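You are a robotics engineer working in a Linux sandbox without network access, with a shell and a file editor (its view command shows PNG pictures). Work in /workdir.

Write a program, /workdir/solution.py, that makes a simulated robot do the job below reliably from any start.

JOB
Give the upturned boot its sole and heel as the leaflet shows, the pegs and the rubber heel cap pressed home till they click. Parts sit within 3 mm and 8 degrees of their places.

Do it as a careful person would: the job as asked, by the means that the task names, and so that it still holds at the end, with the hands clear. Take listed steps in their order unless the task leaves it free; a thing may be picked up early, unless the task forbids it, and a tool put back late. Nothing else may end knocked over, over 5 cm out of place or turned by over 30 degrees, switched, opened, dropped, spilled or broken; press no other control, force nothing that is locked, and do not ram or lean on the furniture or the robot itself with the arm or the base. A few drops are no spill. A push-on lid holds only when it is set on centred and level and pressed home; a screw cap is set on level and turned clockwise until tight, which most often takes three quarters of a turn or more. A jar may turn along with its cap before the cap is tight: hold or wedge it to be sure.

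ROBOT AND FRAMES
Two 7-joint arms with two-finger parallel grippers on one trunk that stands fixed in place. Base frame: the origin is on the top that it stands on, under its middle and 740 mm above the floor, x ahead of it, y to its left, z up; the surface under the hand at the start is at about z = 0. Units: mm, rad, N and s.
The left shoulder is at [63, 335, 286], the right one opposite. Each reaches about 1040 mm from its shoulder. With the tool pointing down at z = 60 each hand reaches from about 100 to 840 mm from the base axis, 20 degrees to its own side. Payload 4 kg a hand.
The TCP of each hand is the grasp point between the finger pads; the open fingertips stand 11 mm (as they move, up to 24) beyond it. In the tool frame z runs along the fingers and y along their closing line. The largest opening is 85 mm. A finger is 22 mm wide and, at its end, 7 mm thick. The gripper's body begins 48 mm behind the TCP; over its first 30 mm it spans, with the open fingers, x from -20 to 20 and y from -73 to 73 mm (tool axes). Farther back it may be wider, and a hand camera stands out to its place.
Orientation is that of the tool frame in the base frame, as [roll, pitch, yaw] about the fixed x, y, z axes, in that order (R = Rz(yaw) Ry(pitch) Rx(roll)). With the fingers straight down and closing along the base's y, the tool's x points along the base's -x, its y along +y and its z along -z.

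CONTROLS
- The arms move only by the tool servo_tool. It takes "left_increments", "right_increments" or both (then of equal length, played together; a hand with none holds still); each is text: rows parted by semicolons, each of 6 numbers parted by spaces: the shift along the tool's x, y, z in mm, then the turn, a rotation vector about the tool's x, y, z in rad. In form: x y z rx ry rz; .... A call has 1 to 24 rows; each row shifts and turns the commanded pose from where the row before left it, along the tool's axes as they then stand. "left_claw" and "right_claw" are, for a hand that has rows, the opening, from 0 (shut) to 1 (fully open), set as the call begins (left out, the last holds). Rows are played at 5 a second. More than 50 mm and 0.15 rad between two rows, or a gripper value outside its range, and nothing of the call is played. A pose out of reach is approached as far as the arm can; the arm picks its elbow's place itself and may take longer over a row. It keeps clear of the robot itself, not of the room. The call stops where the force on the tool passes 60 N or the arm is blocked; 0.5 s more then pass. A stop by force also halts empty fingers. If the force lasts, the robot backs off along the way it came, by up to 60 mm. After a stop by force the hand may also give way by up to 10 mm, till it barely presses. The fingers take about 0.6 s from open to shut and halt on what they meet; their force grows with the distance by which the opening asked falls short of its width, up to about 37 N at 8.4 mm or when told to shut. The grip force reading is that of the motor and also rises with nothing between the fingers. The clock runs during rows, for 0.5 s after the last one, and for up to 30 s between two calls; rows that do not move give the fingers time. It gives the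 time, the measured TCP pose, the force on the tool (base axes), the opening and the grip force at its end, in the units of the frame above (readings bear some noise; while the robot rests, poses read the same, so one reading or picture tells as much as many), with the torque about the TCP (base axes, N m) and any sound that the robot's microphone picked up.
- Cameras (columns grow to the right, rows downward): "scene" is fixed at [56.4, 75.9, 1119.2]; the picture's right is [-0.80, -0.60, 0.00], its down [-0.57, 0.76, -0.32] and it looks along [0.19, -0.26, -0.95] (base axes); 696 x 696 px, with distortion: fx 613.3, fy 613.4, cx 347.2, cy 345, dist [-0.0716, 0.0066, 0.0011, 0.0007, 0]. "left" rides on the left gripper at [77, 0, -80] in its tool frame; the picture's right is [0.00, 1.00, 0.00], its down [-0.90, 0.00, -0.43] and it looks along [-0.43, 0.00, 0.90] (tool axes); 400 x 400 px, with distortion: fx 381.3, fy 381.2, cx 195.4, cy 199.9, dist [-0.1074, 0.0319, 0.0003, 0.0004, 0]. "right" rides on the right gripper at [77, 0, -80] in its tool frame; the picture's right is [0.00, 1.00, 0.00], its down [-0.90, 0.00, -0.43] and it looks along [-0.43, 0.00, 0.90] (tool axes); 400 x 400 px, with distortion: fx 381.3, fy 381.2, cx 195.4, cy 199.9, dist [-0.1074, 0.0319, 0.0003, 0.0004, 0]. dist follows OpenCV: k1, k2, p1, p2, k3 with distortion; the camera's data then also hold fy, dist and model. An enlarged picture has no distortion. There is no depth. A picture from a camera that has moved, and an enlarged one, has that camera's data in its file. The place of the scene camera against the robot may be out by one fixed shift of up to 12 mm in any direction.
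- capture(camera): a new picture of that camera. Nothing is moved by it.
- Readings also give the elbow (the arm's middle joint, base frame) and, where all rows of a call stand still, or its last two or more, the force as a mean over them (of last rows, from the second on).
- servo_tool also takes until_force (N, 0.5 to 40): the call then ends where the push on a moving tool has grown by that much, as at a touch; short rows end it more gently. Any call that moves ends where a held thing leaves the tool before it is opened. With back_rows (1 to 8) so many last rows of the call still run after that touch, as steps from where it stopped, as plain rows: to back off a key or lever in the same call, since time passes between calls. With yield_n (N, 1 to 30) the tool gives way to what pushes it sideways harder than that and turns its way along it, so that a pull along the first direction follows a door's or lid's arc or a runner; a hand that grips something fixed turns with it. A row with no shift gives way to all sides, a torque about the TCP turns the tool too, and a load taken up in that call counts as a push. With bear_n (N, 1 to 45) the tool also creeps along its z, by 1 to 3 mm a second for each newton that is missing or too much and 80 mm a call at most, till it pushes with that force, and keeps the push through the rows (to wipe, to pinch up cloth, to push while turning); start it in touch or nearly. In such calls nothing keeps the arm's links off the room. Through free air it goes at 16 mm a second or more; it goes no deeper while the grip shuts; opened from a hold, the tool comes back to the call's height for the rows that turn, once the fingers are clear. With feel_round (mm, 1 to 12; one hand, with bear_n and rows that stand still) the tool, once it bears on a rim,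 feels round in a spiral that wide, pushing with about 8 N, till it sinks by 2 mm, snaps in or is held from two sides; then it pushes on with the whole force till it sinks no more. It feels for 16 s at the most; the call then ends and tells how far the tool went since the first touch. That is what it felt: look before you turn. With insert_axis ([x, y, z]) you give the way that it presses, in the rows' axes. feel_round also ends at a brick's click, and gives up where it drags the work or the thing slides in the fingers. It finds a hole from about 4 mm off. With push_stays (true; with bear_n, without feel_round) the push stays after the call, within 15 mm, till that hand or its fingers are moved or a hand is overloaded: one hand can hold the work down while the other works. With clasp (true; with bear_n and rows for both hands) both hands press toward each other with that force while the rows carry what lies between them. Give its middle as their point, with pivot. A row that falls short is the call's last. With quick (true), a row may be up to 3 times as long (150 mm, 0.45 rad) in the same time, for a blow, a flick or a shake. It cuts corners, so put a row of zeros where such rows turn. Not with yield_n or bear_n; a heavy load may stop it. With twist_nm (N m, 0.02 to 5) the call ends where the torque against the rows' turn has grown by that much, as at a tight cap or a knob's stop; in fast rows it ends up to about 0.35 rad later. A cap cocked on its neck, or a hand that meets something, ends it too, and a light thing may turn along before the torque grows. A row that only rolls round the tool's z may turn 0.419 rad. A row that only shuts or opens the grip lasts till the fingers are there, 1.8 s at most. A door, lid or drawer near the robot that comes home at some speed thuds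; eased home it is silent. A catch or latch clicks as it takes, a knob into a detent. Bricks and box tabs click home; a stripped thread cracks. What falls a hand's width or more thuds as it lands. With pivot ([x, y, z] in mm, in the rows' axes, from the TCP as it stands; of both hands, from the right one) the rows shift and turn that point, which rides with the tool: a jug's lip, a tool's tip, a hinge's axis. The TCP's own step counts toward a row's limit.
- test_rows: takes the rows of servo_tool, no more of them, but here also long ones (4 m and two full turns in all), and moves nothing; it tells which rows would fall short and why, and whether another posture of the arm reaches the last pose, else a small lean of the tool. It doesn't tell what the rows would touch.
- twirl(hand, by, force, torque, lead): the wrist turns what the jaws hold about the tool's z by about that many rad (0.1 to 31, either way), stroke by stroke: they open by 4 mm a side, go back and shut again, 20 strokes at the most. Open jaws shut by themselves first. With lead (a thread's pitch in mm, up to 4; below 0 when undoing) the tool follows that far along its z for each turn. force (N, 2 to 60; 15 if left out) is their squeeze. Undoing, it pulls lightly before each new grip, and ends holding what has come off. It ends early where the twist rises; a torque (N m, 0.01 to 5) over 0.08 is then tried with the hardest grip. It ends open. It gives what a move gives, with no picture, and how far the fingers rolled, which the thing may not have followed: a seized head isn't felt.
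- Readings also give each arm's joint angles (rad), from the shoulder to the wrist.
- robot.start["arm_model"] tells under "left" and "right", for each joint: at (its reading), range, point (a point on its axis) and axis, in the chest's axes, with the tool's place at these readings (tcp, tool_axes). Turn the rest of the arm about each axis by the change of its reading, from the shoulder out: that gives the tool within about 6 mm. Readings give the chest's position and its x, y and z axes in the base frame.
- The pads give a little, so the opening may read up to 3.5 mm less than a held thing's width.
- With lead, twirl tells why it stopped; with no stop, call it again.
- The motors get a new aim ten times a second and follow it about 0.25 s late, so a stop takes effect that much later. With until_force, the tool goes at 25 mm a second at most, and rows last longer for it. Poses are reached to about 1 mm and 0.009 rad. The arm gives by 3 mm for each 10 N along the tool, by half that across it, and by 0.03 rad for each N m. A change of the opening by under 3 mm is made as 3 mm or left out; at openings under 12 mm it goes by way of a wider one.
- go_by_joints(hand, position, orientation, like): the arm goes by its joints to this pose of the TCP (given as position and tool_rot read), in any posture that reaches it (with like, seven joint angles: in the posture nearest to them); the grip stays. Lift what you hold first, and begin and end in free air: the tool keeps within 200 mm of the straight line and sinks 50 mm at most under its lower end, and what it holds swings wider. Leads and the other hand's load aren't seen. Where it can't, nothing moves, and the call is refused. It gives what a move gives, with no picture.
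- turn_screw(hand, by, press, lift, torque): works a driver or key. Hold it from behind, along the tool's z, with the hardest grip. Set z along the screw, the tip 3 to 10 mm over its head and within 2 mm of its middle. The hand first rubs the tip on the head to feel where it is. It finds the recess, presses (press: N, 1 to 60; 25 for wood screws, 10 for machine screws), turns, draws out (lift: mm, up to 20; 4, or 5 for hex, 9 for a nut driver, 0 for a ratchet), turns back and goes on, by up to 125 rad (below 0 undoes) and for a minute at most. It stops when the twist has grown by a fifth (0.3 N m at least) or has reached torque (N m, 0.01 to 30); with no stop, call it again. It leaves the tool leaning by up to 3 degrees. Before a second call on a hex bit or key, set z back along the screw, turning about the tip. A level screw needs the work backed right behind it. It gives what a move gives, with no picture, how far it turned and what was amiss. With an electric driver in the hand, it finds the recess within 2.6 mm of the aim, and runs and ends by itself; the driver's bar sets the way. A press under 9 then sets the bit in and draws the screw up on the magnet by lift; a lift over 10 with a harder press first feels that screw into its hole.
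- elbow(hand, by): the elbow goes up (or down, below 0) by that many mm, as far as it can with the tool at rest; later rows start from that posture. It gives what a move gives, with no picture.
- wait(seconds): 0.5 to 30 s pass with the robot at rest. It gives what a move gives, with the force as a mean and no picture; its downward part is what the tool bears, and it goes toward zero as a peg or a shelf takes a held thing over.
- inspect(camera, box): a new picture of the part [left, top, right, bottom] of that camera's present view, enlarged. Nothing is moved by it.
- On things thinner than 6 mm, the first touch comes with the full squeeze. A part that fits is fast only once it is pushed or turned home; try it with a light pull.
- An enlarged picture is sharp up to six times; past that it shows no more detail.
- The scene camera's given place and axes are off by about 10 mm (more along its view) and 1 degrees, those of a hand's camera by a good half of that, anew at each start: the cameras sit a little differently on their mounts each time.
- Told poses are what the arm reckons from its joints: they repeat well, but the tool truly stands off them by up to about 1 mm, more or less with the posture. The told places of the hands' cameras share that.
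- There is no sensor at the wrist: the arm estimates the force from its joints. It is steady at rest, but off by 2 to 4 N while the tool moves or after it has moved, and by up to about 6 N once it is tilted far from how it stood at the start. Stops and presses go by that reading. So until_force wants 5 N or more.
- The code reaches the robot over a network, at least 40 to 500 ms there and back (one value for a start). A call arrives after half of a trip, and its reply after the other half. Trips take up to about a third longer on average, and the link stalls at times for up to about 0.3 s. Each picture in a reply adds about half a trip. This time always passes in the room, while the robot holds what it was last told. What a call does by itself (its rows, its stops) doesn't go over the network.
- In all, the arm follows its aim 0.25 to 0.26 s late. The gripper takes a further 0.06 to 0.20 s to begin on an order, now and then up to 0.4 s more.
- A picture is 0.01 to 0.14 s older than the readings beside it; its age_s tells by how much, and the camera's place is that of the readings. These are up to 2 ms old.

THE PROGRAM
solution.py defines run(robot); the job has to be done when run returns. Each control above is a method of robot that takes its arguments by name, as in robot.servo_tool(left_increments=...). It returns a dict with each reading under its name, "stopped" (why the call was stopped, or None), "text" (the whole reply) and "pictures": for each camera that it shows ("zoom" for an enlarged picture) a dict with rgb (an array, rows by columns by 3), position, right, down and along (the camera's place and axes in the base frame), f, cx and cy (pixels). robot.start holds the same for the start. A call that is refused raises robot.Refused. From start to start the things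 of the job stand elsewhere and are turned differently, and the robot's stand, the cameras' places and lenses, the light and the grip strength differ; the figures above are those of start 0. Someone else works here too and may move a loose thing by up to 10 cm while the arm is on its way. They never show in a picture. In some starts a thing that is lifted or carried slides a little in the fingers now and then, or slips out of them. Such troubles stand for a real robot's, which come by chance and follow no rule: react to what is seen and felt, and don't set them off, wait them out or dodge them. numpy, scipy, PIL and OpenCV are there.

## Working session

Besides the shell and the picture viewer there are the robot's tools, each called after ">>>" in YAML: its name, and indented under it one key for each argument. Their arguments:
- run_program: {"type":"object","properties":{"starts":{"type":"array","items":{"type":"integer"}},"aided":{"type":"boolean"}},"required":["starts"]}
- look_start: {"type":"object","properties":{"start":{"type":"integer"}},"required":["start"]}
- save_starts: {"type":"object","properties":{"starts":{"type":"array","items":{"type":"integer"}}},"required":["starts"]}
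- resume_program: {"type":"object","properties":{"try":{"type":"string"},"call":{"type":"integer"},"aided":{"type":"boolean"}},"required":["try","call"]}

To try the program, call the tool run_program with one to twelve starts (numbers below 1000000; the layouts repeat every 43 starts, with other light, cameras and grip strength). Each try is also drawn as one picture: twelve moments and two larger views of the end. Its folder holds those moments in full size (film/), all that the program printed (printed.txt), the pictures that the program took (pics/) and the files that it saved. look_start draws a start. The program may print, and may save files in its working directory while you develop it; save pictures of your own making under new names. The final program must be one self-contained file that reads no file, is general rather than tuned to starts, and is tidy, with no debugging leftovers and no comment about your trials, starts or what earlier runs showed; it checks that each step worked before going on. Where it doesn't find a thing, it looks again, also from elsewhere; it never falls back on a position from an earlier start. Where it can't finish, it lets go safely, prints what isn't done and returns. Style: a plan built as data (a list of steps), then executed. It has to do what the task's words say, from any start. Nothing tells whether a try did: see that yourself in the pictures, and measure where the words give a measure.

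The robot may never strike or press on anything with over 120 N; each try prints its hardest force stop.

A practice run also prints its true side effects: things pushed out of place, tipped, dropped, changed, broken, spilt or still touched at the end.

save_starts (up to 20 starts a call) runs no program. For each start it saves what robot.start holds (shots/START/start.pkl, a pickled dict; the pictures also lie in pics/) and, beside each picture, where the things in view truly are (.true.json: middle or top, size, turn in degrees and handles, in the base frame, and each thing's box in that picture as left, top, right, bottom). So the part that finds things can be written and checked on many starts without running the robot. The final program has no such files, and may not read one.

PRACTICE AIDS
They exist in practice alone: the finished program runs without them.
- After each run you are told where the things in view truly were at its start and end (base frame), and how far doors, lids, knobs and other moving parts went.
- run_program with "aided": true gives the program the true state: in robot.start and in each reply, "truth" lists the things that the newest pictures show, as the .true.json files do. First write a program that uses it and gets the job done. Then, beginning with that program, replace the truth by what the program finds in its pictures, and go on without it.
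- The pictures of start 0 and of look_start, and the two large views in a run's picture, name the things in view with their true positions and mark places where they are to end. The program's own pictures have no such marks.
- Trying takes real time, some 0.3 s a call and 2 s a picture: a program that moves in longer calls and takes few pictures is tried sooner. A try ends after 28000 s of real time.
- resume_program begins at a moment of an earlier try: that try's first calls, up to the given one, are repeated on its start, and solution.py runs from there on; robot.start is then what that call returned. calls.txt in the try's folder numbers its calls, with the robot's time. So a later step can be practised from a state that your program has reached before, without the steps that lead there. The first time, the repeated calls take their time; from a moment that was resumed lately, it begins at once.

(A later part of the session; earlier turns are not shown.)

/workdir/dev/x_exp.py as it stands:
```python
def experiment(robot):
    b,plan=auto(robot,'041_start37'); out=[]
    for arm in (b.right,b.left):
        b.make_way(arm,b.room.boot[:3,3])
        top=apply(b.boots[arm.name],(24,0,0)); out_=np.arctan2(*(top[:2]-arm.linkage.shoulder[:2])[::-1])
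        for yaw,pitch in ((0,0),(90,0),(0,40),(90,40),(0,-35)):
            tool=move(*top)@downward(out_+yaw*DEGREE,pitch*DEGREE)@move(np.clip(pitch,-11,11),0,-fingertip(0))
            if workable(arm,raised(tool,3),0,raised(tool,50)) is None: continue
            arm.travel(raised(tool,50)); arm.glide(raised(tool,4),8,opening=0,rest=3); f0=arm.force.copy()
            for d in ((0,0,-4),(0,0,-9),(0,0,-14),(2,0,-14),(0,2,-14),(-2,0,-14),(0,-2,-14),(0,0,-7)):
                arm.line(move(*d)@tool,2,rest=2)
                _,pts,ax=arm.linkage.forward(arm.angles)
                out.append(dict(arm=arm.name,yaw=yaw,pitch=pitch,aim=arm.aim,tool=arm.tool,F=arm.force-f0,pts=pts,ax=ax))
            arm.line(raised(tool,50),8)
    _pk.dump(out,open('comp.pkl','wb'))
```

```bash
cd /workdir; ls; wc -l dev/p*.py; cat build.sh
```

```text
__pycache__
build.sh
dev
pics
runs
shots
solution.py
start0
tmp_montage.py
  101 dev/p1_geometry.py
  138 dev/p2_shapes.py
  280 dev/p3_vision.py
  372 dev/p4_motion.py
  149 dev/p5_job.py
  146 dev/p6_parts.py
  488 dev/p7_steps.py
   45 dev/p8_run.py
 1719 total
#!/bin/sh
# build.sh [final|exp]
cd /workdir
case "$1" in
final) cat dev/p[0-8]_*.py > solution.py;;
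exp) cat dev/p[0-8]_*.py dev/x_exp.py dev/x_debug.py > solution.py;;
*) cat dev/p[0-8]_*.py dev/x_debug.py > solution.py;;
esac
python3 -m py_compile solution.py && wc -l solution.py
```

```bash
cd /workdir; cat dev/p7_*.py
```

```text
# ------------------------------------------------------------------------------------------------------------- grips

# tool: the tool's pose in the part's frame; squeeze: how far the fingers are sent under the part's width.
Grip = namedtuple("Grip", "tool width pitch cost squeeze", defaults=(20.0,))
PITCHES = (0, 10, -10, 20, -20, 32, -32, 45, 60)
HOVER = 45.0            # how far the hand stands back from a part while it measures it
PLAY = 9.0              # how much wider than a part the fingers open
PAD_HALF_WIDTH = 11.0
BOARD = 10.5            # height of the boards on the table
SOLE_BALANCE = 82.0     # where a sole balances
FARTHEST_HOLD = 126.0   # from the rear hole, for putting a sole on the pegs
GIVE = 0.8              # how far the arm's aim has to go for each newton of push


def grips_at(site, yaws, width, cost=0.0, pitches=PITCHES):
    """Grips whose fingertips reach down to a site of a part, and no further."""
    grips = []
    for yaw, pitch in product(yaws, pitches):
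        shift = PAD_HALF_WIDTH * np.clip(pitch / 25, -1, 1)
        rise = (PAD_HALF_WIDTH - abs(shift)) * abs(np.sin(pitch * DEGREE))
        tool = site @ move(z=rise) @ downward(yaw * DEGREE, pitch * DEGREE) @ move(shift, 0, -fingertip(width))
        grips.append(Grip(tool, width, pitch, cost))
    return grips


def grips_across(shape, x, height, cost=0.0, yaws=(0, 180)):
    """Grips from side to side of a plate, with the fingertips at a height over its underside."""
    rim = shape.points[shape.walls > 0]
    sides = rim[np.abs(rim[:, 0] - x) < 0.7 * PAD_HALF_WIDTH, 1]
    low, middle, high = shape.arched * arch(x + np.array([-1, 0, 1]) * PAD_HALF_WIDTH)
    site = move(x, (sides.max() + sides.min()) / 2, middle + height, pitch=np.arctan2(low - high, 2 * PAD_HALF_WIDTH))
    return grips_at(site, yaws, np.ptp(sides), cost)


def grips_along(shape, height, cost=0.0):
    """Grips from end to end of a plate."""
    return grips_at(move(shape.middle[0], 0, height), (90, -90), shape.size, cost)


def peg_grips(shape, frame):
    if frame[2, 2] > 0.7:
        return grips_at(move(z=PEG_LENGTH - 20.5), range(0, 360, 15), 2 * PEG_RADIUS, pitches=PITCHES[:7])
    ends = [inverse(LYING) @ move(x, 0, -1.5) for x in (-12, 12)]
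    return [grip._replace(squeeze=3) for end in ends for grip in grips_at(end, (0, 180), 2 * PEG_RADIUS)]


def shank_grips(shape, _):
    return (grips_across(shape, 0, -1) + grips_along(shape, -1, 2.5)
            + grips_across(shape, -16, -1, 3) + grips_across(shape, 16, -1, 3))


def cork_grips(shape, _):
    return grips_across(shape, 0, 1.2) + grips_along(shape, 1.2)


def sole_grips(shape, _):
    """Best at the heel, with the holes between the fingers; the toe serves only to move the sole elsewhere."""
    sites = ((14, 0), (24, 0.5), (5, 1.5), (42, 3), (60, 4), (82, 4), (112, 4), (135, 6), (150, 7), (160, 8))
    return [grip for x, cost in sites for grip in grips_across(shape, x, -1.5, cost)]


def soft_sole_grips(shape, _):
    """A soft sole is held weakly, so best at its middle; far from there it needs a harder squeeze."""
    offsets = (0, -10, 10, -22, 22, -40, 38, -65, 53, 68, 78)
    return [grip._replace(squeeze=20 + max(abs(x) - 15, 0)) for x in offsets
            for grip in grips_across(shape, SOLE_BALANCE + x, -2.5, abs(x) / 9)]


def heel_grips(shape, _):
    return grips_along(shape, 0.8) + grips_across(shape, 22, 0.8, 4)


def pad_corners(tool, width):
    return apply(tool, list(product((-PAD_HALF_WIDTH, PAD_HALF_WIDTH), (-width / 2, width / 2), [fingertip(width)])))


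def release_height(step, tool, width):
    """How far over its seat a part is let go so that the fingertips stay clear; tool is given in the seat's frame."""
    tips = pad_corners(tool, width)
    return max(step.rim + 0.6 - np.min(tips[:, 2] - step.shape.arched * arch(tips[:, 0])), 0)


def taking(bench, step, frame, grip):
    """The tool's pose for a grip on a lying part, lifted where the fingertips would meet the table or the boot."""
    tool = frame @ grip.tool
    if frame[2, 3] > SEAT_HEIGHT - 10 and step.entry > step.rim:
        return raised(tool, release_height(step, inverse(bench.room.boot @ step.seat) @ tool, grip.width))
    return raised(tool, max(-pad_corners(tool, grip.width)[:, 2].min(), 0))


def approach(tool, distance):
    """The pose from which the tool comes down to a low one."""
    return raised(backed(tool, distance), distance * max(0.9 + tool[2, 2], 0))


def crowding(room, picture, bare, tool, width):
    """A cost for what of a hand would come down low over anything but bare table, which is given as an image."""
    sides = np.outer((1, -1), width / 2 + np.array([0, 5, 10])).ravel()
    tips = apply(tool, list(product((-10, 0, 10), sides, [fingertip(width)])))
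    blocked = (tips[:, 2] < BOARD) * (1 - picture.sample(bare, (tips * [1, 1, 0] + BOARD * UP)[:, None])[0][:, 0])
    body = placed(tool, hand_balls(width)[FINGER_BALLS:])
    low = body[body[:, 2] - body[:, 3] < 0.8 * CLUTTER]
    return 6 * (blocked.sum() > 0.9) + 12 * blocked.mean() + 8 * np.any(room.free_space(low) < 20)


def workable(arm, tool, width, lift):
    """Joint angles with which an arm works at a pose and at the lifted one that it comes from, or None."""
    angles = arm.solve(tool) if tool[2, 2] < 0.2 else None
    before = None if angles is None else arm.solve(lift)
    if before is None or np.abs(angles - before).max() > 0.6:
        return None
    for frame, joints in ((tool, angles), (lift, before)):
        if arm.gaps(arm.balls(joints, width, frame, loaded=False)[PAD_BALLS:], floor=0, alone=True).min() < 1.5:
            return None
    return angles


def strain(angles):
    return 0.25 * abs(angles[6]) + abs(angles[2]) + abs(angles[4])


def seating(bench, arm, step, held, width):
    """The pose on the boot, of all that look alike, in which an arm puts a held part most handily, or None."""
    choices = []
    for twin in step.twins:
        seat, grasp = bench.boots[arm.name] @ step.seat @ twin, twin @ inverse(held)
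        height, tool = release_height(step, grasp, width), seat @ inverse(held)
        if height < step.entry + 2 and pad_corners(grasp, width)[:, 0].mean() < FARTHEST_HOLD:
            angles = workable(arm, raised(tool, height), width + PLAY, raised(tool, step.entry + 20))
            choices += [] if angles is None else [(strain(angles), seat)]
    return min(choices, key=first)[1] if choices else None


def grip_choices(step, found, frame):
    """The grips for a part at a pose, with their costs. One that is upside down is to stick out from a tilted hand."""
    for grip in step.grips(found.shape, frame):
        reach = apply(inverse(grip.tool), found.shape.inner)[:, 2].max() / found.shape.size
        yield grip.cost + abs(grip.pitch) / 8 if found.side > 0 else (60 - grip.pitch) / 4 + 6 * (1 - reach), grip


def best_grip(bench, step, frame, side, choices, limit=np.inf):
    """Of some (cost, grip), the arm and the grip that suit best for taking a part that lies at a pose, or None.

    It costs more where the part would have to be set down again, to be taken another way.
    """
    best = None
    choices = [(cost + 1.5 * (arm is not bench.active), arm, grip) for cost, grip in choices for arm in bench.arms.values()]
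    for cost, arm, grip in sorted(choices, key=first):
        tool = taking(bench, step, frame, grip)
        angles = workable(arm, tool, grip.width + PLAY, approach(tool, HOVER)) if cost < limit else None
        if angles is not None and cost + strain(angles) < limit:
            cost += strain(angles) + 6 * (side > 0 and seating(bench, arm, step, inverse(tool) @ frame, grip.width) is None)
            if cost < limit:
                best, limit = (arm, grip), cost
    return best


# ---------------------------------------------------------------------------------------------------------- handling

PROBES = [(0, 0)] + [1.4 * turn(number * np.pi / 3 * UP)[0, :2] for number in (0, 3, 1, 4, 2, 5)]
SPOTS = np.array(list(product(np.arange(-200.0, 640, 30), np.arange(-660.0, 680, 30), [0.0])))


class Fitter:
    """Carries out one step of the plan, and starts over from what it sees wherever something goes amiss."""

    def __init__(self, bench, step):
        self.bench, self.step = bench, step
        self.arm = self.grip = None
        self.found = None       # the part as it was last seen lying
        self.held = None        # its pose in the hand, while it is held
        self.misses = 0         # how often it has been brought to the boot since it was taken
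        self.places = []        # where to look for it first
        self.tumbled = False    # whether it has ever fallen, and may show either side
        self.tried = []         # where the fingertips have been sent to take it, and what it costs to try that again

    def attempt(self):
        """Takes the step as far as it goes in one handling of the part. Tells whether it is done."""
        step = self.step
        self.recover()
        if self.held is None:
            if self.arm is not None and step.push and (self.arm.clicked or self.hole_filled() and self.press()):
                return True
            found = locate(self.bench, step.shape, self.places)
            self.found = found = with_side(found) if self.tumbled else found
            self.places = [apply(found.pose, found.shape.middle)]
            if found.side > 0 and not step.push and self.in_place(found.pose):
                return True
            self.pick()
        seat = self.bring()
        if seat is None:
            self.set_down()
            return False
        step.lower(self, seat)
        self.places = [apply(seat, step.shape.middle)]
        self.let_go(raised(self.arm.aim, HOVER))
        return (self.arm.clicked or self.press()) if step.push else self.check(seat)

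    def recover(self):
        """After a setback: finds out whether the part is still held, and takes the hand up into free air."""
        arm = self.arm
        if arm is None:
            return
        self.bench.unseen = TABLE_GRID
        if self.held is not None:
            arm.call("wait", seconds=1)
            if not self.is_gripped():
                self.held, arm.load, self.tumbled = None, NO_BALLS, True
                below = apply(arm.tool, fingertip(0) * UP) * [1, 1, 0] + 10 * UP
                boot = apply(self.bench.room.boot, (65, 0, 12))
                self.places = [boot, below][::1 if length((below - boot)[:2]) < 70 else -1]
        balls = arm.balls(arm.angles, arm.width)
        if arm.gaps(balls).min() < min(arm.gaps(balls + [0, 0, 35, 0]).min(), 5):
            arm.line(raised(arm.aim, 35), 6, until_force=15)

    def is_squashed(self):
        return self.step.shape is OUTSOLE and self.arm.width < self.grip.width - 5

    def is_gripped(self):
        """Whether the part is between the fingers. The opening tells, unless the part yields to them."""
        if self.is_squashed():
            return self.measure()
        return max(self.grip.width - self.grip.squeeze + 1, 2.5) < self.arm.width < self.grip.width + 4

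    def in_place(self, frame):
        """Whether a part with this pose sits where it belongs."""
        about = move(*self.step.shape.middle)
        for twin in self.step.twins:
            miss = gap(self.bench.boots[self.bench.active.name] @ self.step.seat @ twin @ about, frame @ about)
            if length(miss[:2]) < 2.3 and -4 < miss[2] * twin[2, 2] < 2.2 and length(miss[3:]) < 4 * DEGREE:
                return True
        return False

    def choose_grip(self):
        """The arm and the grip for the part as it lies."""
        found, picture = self.found, self.bench.overviews[-1]
        bare, choices = np.float32(picture.table()), []
        for cost, grip in grip_choices(self.step, found, found.pose):
            tool = taking(self.bench, self.step, found.pose, grip)
            tips = apply(tool, fingertip(grip.width) * UP)
            cost += sum(more for place, axis, more in self.tried if length(tips - place) < 12 and abs(axis @ tool[:3, 1]) > 0.9)
            choices.append((cost + crowding(self.bench.room, picture, bare, tool, grip.width + PLAY), grip))
        best = best_grip(self.bench, self.step, found.pose, found.side, choices)
        if best is None:
            raise Trouble("no hand can take it where it lies")
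        return best

    def pick(self):
        """Measures the part from just above, takes it and lifts it."""
        bench, step, (shape, _, frame, spread, pictures) = self.bench, self.step, self.found
        self.arm, self.grip = arm, grip = self.choose_grip()
        arm.clicked = False
        bench.make_way(arm, frame[:3, 3], bench.room.boot[:3, 3])
        tool = taking(bench, step, frame, grip)
        self.tried.append([apply(tool, fingertip(grip.width) * UP), tool[:3, 1], 1.5])
        arm.travel(approach(tool, HOVER))
        arm.open(grip.width + PLAY)
        pictures = pictures + [arm.look(corners(shape, frame, 8))]
        found = fit(shape, pictures, frame, spread, 4, above_block if shape is PEG and frame[2, 2] > 0.7 else everywhere)
        if found.support < 0.6:
            raise Trouble("it does not lie where it was seen")
        tool = taking(bench, step, found.pose, grip)
        arm.glide(approach(tool, 24), until_force=15)
        thin = self.tumbled and step.shape in (PEG, SHANK)      # then the fingertips go down till they touch
        arm.line(raised(tool, -4 * thin), 3 - thin, until_force=8)
        if arm.tool[2, 3] - tool[2, 3] > 3 + thin:
            self.tried[-1][2] = 8
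            raise Trouble("the fingers met something on their way down")
        arm.open(max(grip.width - grip.squeeze, 0))
        self.held, self.misses = inverse(arm.tool) @ found.pose, 0
        if self.is_squashed() and step.grips is sole_grips:
            self.step, self.tried = step._replace(grips=soft_sole_grips), []
            if abs(grip.tool[0, 3] - SOLE_BALANCE) > 12:
                self.let_go(approach(arm.aim, 24))
                raise Trouble("it yields, and has to be taken by its middle")
        if not self.is_gripped():
            self.let_go(approach(arm.aim, 24))
            raise Trouble("the fingers did not close on it")
        arm.load = np.c_[apply(self.held, shape.inner[::4]), np.full(len(shape.inner[::4]), 4)]
        self.lift()

    def lift(self):
        """Lifts the part. One that hangs askew on a peg is levelled first, or it would draw the peg out."""
        arm, step, seat = self.arm, self.step, self.bench.boots[self.arm.name] @ self.step.seat
        holes = apply(inverse(seat) @ arm.tool @ self.held, np.c_[HOLES, np.zeros(3)])
        if step.entry > step.rim and length(holes[:, :2] - HOLES).min() < 2.5 and holes[:, 2].min() < step.entry:
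            arm.line(raised(seat, min(holes[:, 2].max(), step.entry + 1)) @ inverse(self.held), 1.5, until_force=7)
        arm.glide(raised(arm.aim, 45), 8)

    def measure(self):
        """Measures how the part sits in the fingers, where it may have slid or yielded. Tells whether it was seen."""
        arm, shape = self.arm, self.found.shape
        if self.step.shape in (OUTSOLE, CAP) and arm.width < self.grip.width - (2.5 if shape.arched else 1):
            shape = shape.reshaped(*1 + ((arm.width + 0.2) / self.grip.width - 1) * self.held[1, :2] ** 2)
        frame, tips = arm.tool @ self.held, move(z=-fingertip(arm.width)) @ self.held @ move(*shape.middle)
        picture = arm.look(corners(shape, frame, 12))

        def off_the_pads(points):
            x, _, z = np.moveaxis(apply(self.held, points), -1, 0)
            return (np.abs(x) > PAD_HALF_WIDTH + 2) | (z > fingertip(arm.width) + 2)

        best = None
        for give in (0, 5, 12):
            x, _, z = give * np.abs(arm.tool[2, :3])
            if shape is PEG:
                spread, keep = doubt(0.6 + x, 0.4, 0.6 + z, 0.01, 0.01, 0.01), off_the_pads
            else:
                spread, keep = doubt(1 + give, 0.5, 0.6 + 0.6 * give, 0.015, 0.03 + 0.03 * give, 0.009), everywhere
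            found = fit(shape, [picture], frame, doubt_at(tips, spread), 3 + give, keep)
            best = found if best is None or found.support > max(best.support + 0.1, 0.5) else best
            if best.support > 0.8:
                break
        if best.support > 0.45:
            self.held = inverse(arm.tool) @ best.pose
        return best.support > 0.45

    def bring(self):
        """Carries the part to over its seat. Gives the seat, or None where the part has to be taken anew."""
        arm, step = self.arm, self.step
        self.misses += 1
        fit_to_go = (self.measure() or step.shape is PEG) and self.found.side > 0 and self.misses <= 2
        seat = seating(self.bench, arm, step, self.held, arm.width) if fit_to_go else None
        if seat is not None:
            arm.travel(raised(seat @ inverse(self.held), step.entry + 20))
            if not (self.measure() or step.shape is PEG and self.is_gripped()):
                raise Trouble("it was not seen in the hand")
        return seat

    def lay(self, seat, height=0.3):
        """Lets the part down as far as the fingers allow, or to a height over its seat."""
        arm, grasp = self.arm, inverse(self.held)
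        if (arm.aim @ self.held)[2, 3] - seat[2, 3] > self.step.entry + 10:
            arm.glide(raised(seat @ grasp, self.step.entry + 4), 6, until_force=8)
        arm.line(raised(seat @ grasp, max(release_height(self.step, grasp, self.grip.width), height)), 1.5, until_force=8)

    def feel_in(self, seat):
        """Tries the pegs in their holes, straight down and then a little to each side. Gives where the part sinks in."""
        arm, step, held = self.arm, self.step, self.held
        for offset in PROBES:
            place = move(*offset) @ seat
            arm.glide(raised(place @ inverse(self.held), step.entry + 3), 5, until_force=10 + 10 * any(offset))
            arm.line(raised(place @ inverse(self.held), step.entry - 7), 1.5, until_force=8)
            if not self.is_gripped() or step.shape.arched and not self.measure():
                raise Trouble("it was not seen in the hand")
            if seat[2, 3] + step.entry - (arm.tool @ self.held)[2, 3] > (1.6 if step.push else 2.4):
                return place
            if length(gap(held, self.held)[3:]) > 12 * DEGREE:
                break
        raise Trouble("the pegs did not find the holes")

    def thread(self, seat):
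        """Slides the part down the pegs.

        A squashed sole's holes do not fit them: it is let go just over them, spreads, sinks, and is then squared up.
        """
        if not self.is_squashed():
            return self.lay(self.feel_in(seat))
        self.lay(seat, self.step.entry + 0.8)
        self.arm.open(FULL_OPENING)
        self.lay(seat)
        self.arm.open(self.grip.width - 2)
        self.step, self.tried = self.step._replace(grips=sole_grips), []

    def bear_down(self, tool, force):
        """Aims ever further under a pose of the tool till the part clicks, making up for how the arm swerves."""
        arm = self.arm
        for overshoot in np.arange(1, GIVE * force, 2.4):
            swerve = 0.7 * (arm.tool - arm.aim)[:2, 3] * (overshoot > 1)
            if arm.clicked or arm.line(move(*-swerve, -overshoot) @ tool, 1.2, until_force=20)["stopped"]:
                break

    def plant(self, seat):
        """Pushes the part home, as hard as the grip bears. If it has not clicked, eases off before it is let go."""
        arm, tool = self.arm, self.feel_in(seat) @ inverse(self.held)
        self.bear_down(tool, 17)
        if not arm.clicked:
            arm.line(raised(tool, arm.tool[2, 3] - tool[2, 3]), 2, rest=2)

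    def hole_filled(self):
        """Whether the part is a peg, and something is seen in its hole."""
        mouth = self.step.seat @ move(z=PEG_DEPTH)
        arm = self.step.shape is PEG and self.bench.view((self.bench.room.boot @ mouth)[:3, 3], 180)
        self.arm = arm or self.arm
        return bool(arm) and not open_hole(arm.look(), self.bench.boots[arm.name] @ mouth)

    def press(self):
        """Pushes on the part with the shut fingertips, harder and harder till it clicks. Tells whether it is home."""
        arm, step = self.arm, self.step
        top = apply(self.bench.boots[arm.name] @ step.seat, (*step.shape.middle[:2], step.shape.top))
        tools = [move(*top) @ downward(heading(arm.aim) + yaw * DEGREE) @ move(z=-fingertip(0))
                 for yaw in (0, 45, -45, 90, -90, 135, -135, 180)]
        tool = next((tool for tool in tools if workable(arm, tool, 0, raised(tool, HOVER)) is not None), tools[0])
        arm.travel(raised(tool, HOVER))
        arm.clicked = False
        arm.glide(raised(tool, step.entry + 6), 8, opening=0, rest=3)
        self.bear_down(tool, step.push)
        depth = tool[2, 3] - arm.tool[2, 3]
        arm.line(raised(tool, HOVER), 8)
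        return arm.clicked or step.shape is PEG and abs(depth) < 1.3

    def check(self, seat):
        """Tells by a picture whether the part sits where it belongs."""
        shape = self.step.shape
        found = fit(shape, [self.arm.look(corners(shape, seat, 8))], seat, doubt(1, 1, 4, 0.03, 0.03, 0.04), 3)
        return found.support > 0.7 and self.in_place(found.pose)

    def let_go(self, retreat):
        arm = self.arm
        arm.open(max(arm.width, self.grip.width) + PLAY)
        self.held, arm.load = None, NO_BALLS
        arm.glide(retreat)

    def resting_places(self):
        """The tool's poses for leaving the held part on bare table, the best first: as it was taken or, if it is upside
        down, on its edge and leaning so that it tips over."""
        arm, room, side = self.arm, self.bench.room, self.found.side
        spots = SPOTS[(room.free_space(SPOTS) > 20) & (room.distance(SPOTS + 30 * UP) > 40)]
        pitches = [(self.grip.pitch, 20 * (side < 0))]
        for pitch in range(-90, 0, 10) if side < 0 else ():
            lean = -(downward(0, pitch * DEGREE) @ self.held)[2, 2]
            pitches += [(pitch, 14 - 12 * lean)] * int(lean > 0.25)
        choices = []
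        for (pitch, cost), yaw in product(pitches, np.arange(-6, 6) * np.pi / 6):
            tool = downward(heading(arm.aim) + yaw, pitch * DEGREE)
            balls = placed(tool, np.vstack([hand_balls(self.grip.width + PLAY)[PAD_BALLS:], arm.load]))
            bottoms, part = balls[:, 2] - balls[:, 3], slice(-len(arm.load), None)
            height = max(-bottoms[part].min() - 2, 2.5 - bottoms[:part.start].min(), -pad_corners(tool, arm.width)[:, 2].min())
            low, need = balls[bottoms + height < CLUTTER, :3], 30 + np.ptp(bottoms[part])
            space = np.minimum(room.free_space(spots[:, None] + low).min(1), need) / need
            costs = (cost + max(bottoms[part].min() + height, 0) / 6 + 0.3 * abs(yaw) - 25 * space
                     + length(spots - arm.tool[:3, 3]) / 150)
            choices += [(cost, spot_ + height * UP, tool) for cost, spot_ in zip(costs[space > 0], spots[space > 0])]
        return (move(*place) @ tool for _, place, tool in sorted(choices, key=first))

    def set_down(self):
        """Leaves the part on bare table, where it can be taken well."""
        arm, bench, shape = self.arm, self.bench, self.found.shape
        for tool in self.resting_places():
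            frame = tool @ self.held
            if workable(arm, tool, self.grip.width + PLAY, raised(tool, 60)) is None:
                continue
            tips_over, choices = shape is not PEG and frame[2, 2] < 0, grip_choices(self.step, self.found, frame)
            if not tips_over and best_grip(bench, self.step, frame, self.found.side, choices, limit=6) is None:
                continue
            bench.make_way(arm, tool[:3, 3])
            if arm.route(raised(tool, 60)):
                arm.travel(raised(tool, 60))
                arm.line(tool, 4, until_force=7)
                self.places, self.tried = [apply(frame, shape.middle) * [1, 1, 0] + 10 * UP], []
                return self.let_go(approach(arm.aim, 1.5 * HOVER))
        raise Trouble("there is no place to set it down")


# -------------------------------------------------------------------------------------------------------------- plan

# seat: the part's pose on the boot; twins: the turns that leave it looking the same; grips: gives the ways to take it;
# entry: how far over the seat it first meets the boot; rim: the height of what lies under the fingers; lower: how it is
# let down; push: the most force with which it is then pressed, to make it click.
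Step = namedtuple("Step", "name shape seat twins grips entry rim lower push", defaults=(0,))
HALF_TURNS = [move(), move(yaw=np.pi)]
PEG_TURNS = [move(yaw=yaw * np.pi / 12) @ end for yaw in range(24) for end in (move(), move(z=PEG_LENGTH, roll=np.pi))]


def peg_step(number):
    return Step(f"peg {number + 1}", PEG, move(*HOLES[number], -PEG_DEPTH), PEG_TURNS, peg_grips, PEG_DEPTH, PEG_DEPTH,
                Fitter.plant, 22)


def layer_step(name, shape, height):
    grips = sole_grips if shape.arched else heel_grips
    return Step(name, shape, move(z=height), [move()], grips, PEG_TOP - height, 0, Fitter.thread)


PLAN = [
    peg_step(0),
    peg_step(1),
    peg_step(2),
    Step("steel shank", SHANK, move(66.5, 0, arch(66.5), pitch=-RAMP) @ move(z=-6), HALF_TURNS, shank_grips, 8, 6, Fitter.lay),
    Step("cork filler", CORK, move(118, 3.5, arch(118) - 4), HALF_TURNS, cork_grips, 4, 4, Fitter.lay),
    layer_step("leather midsole", MIDSOLE, 0),
    layer_step("rubber outsole", OUTSOLE, 4),
    layer_step("brown heel lift", BROWN_LIFT, 8.5),
    layer_step("cream heel lift", CREAM_LIFT, 12.9),
    layer_step("red heel lift", RED_LIFT, 17.3),
    layer_step("rubber heel cap", CAP, 21.7)._replace(lower=Fitter.plant, push=36),
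]
```

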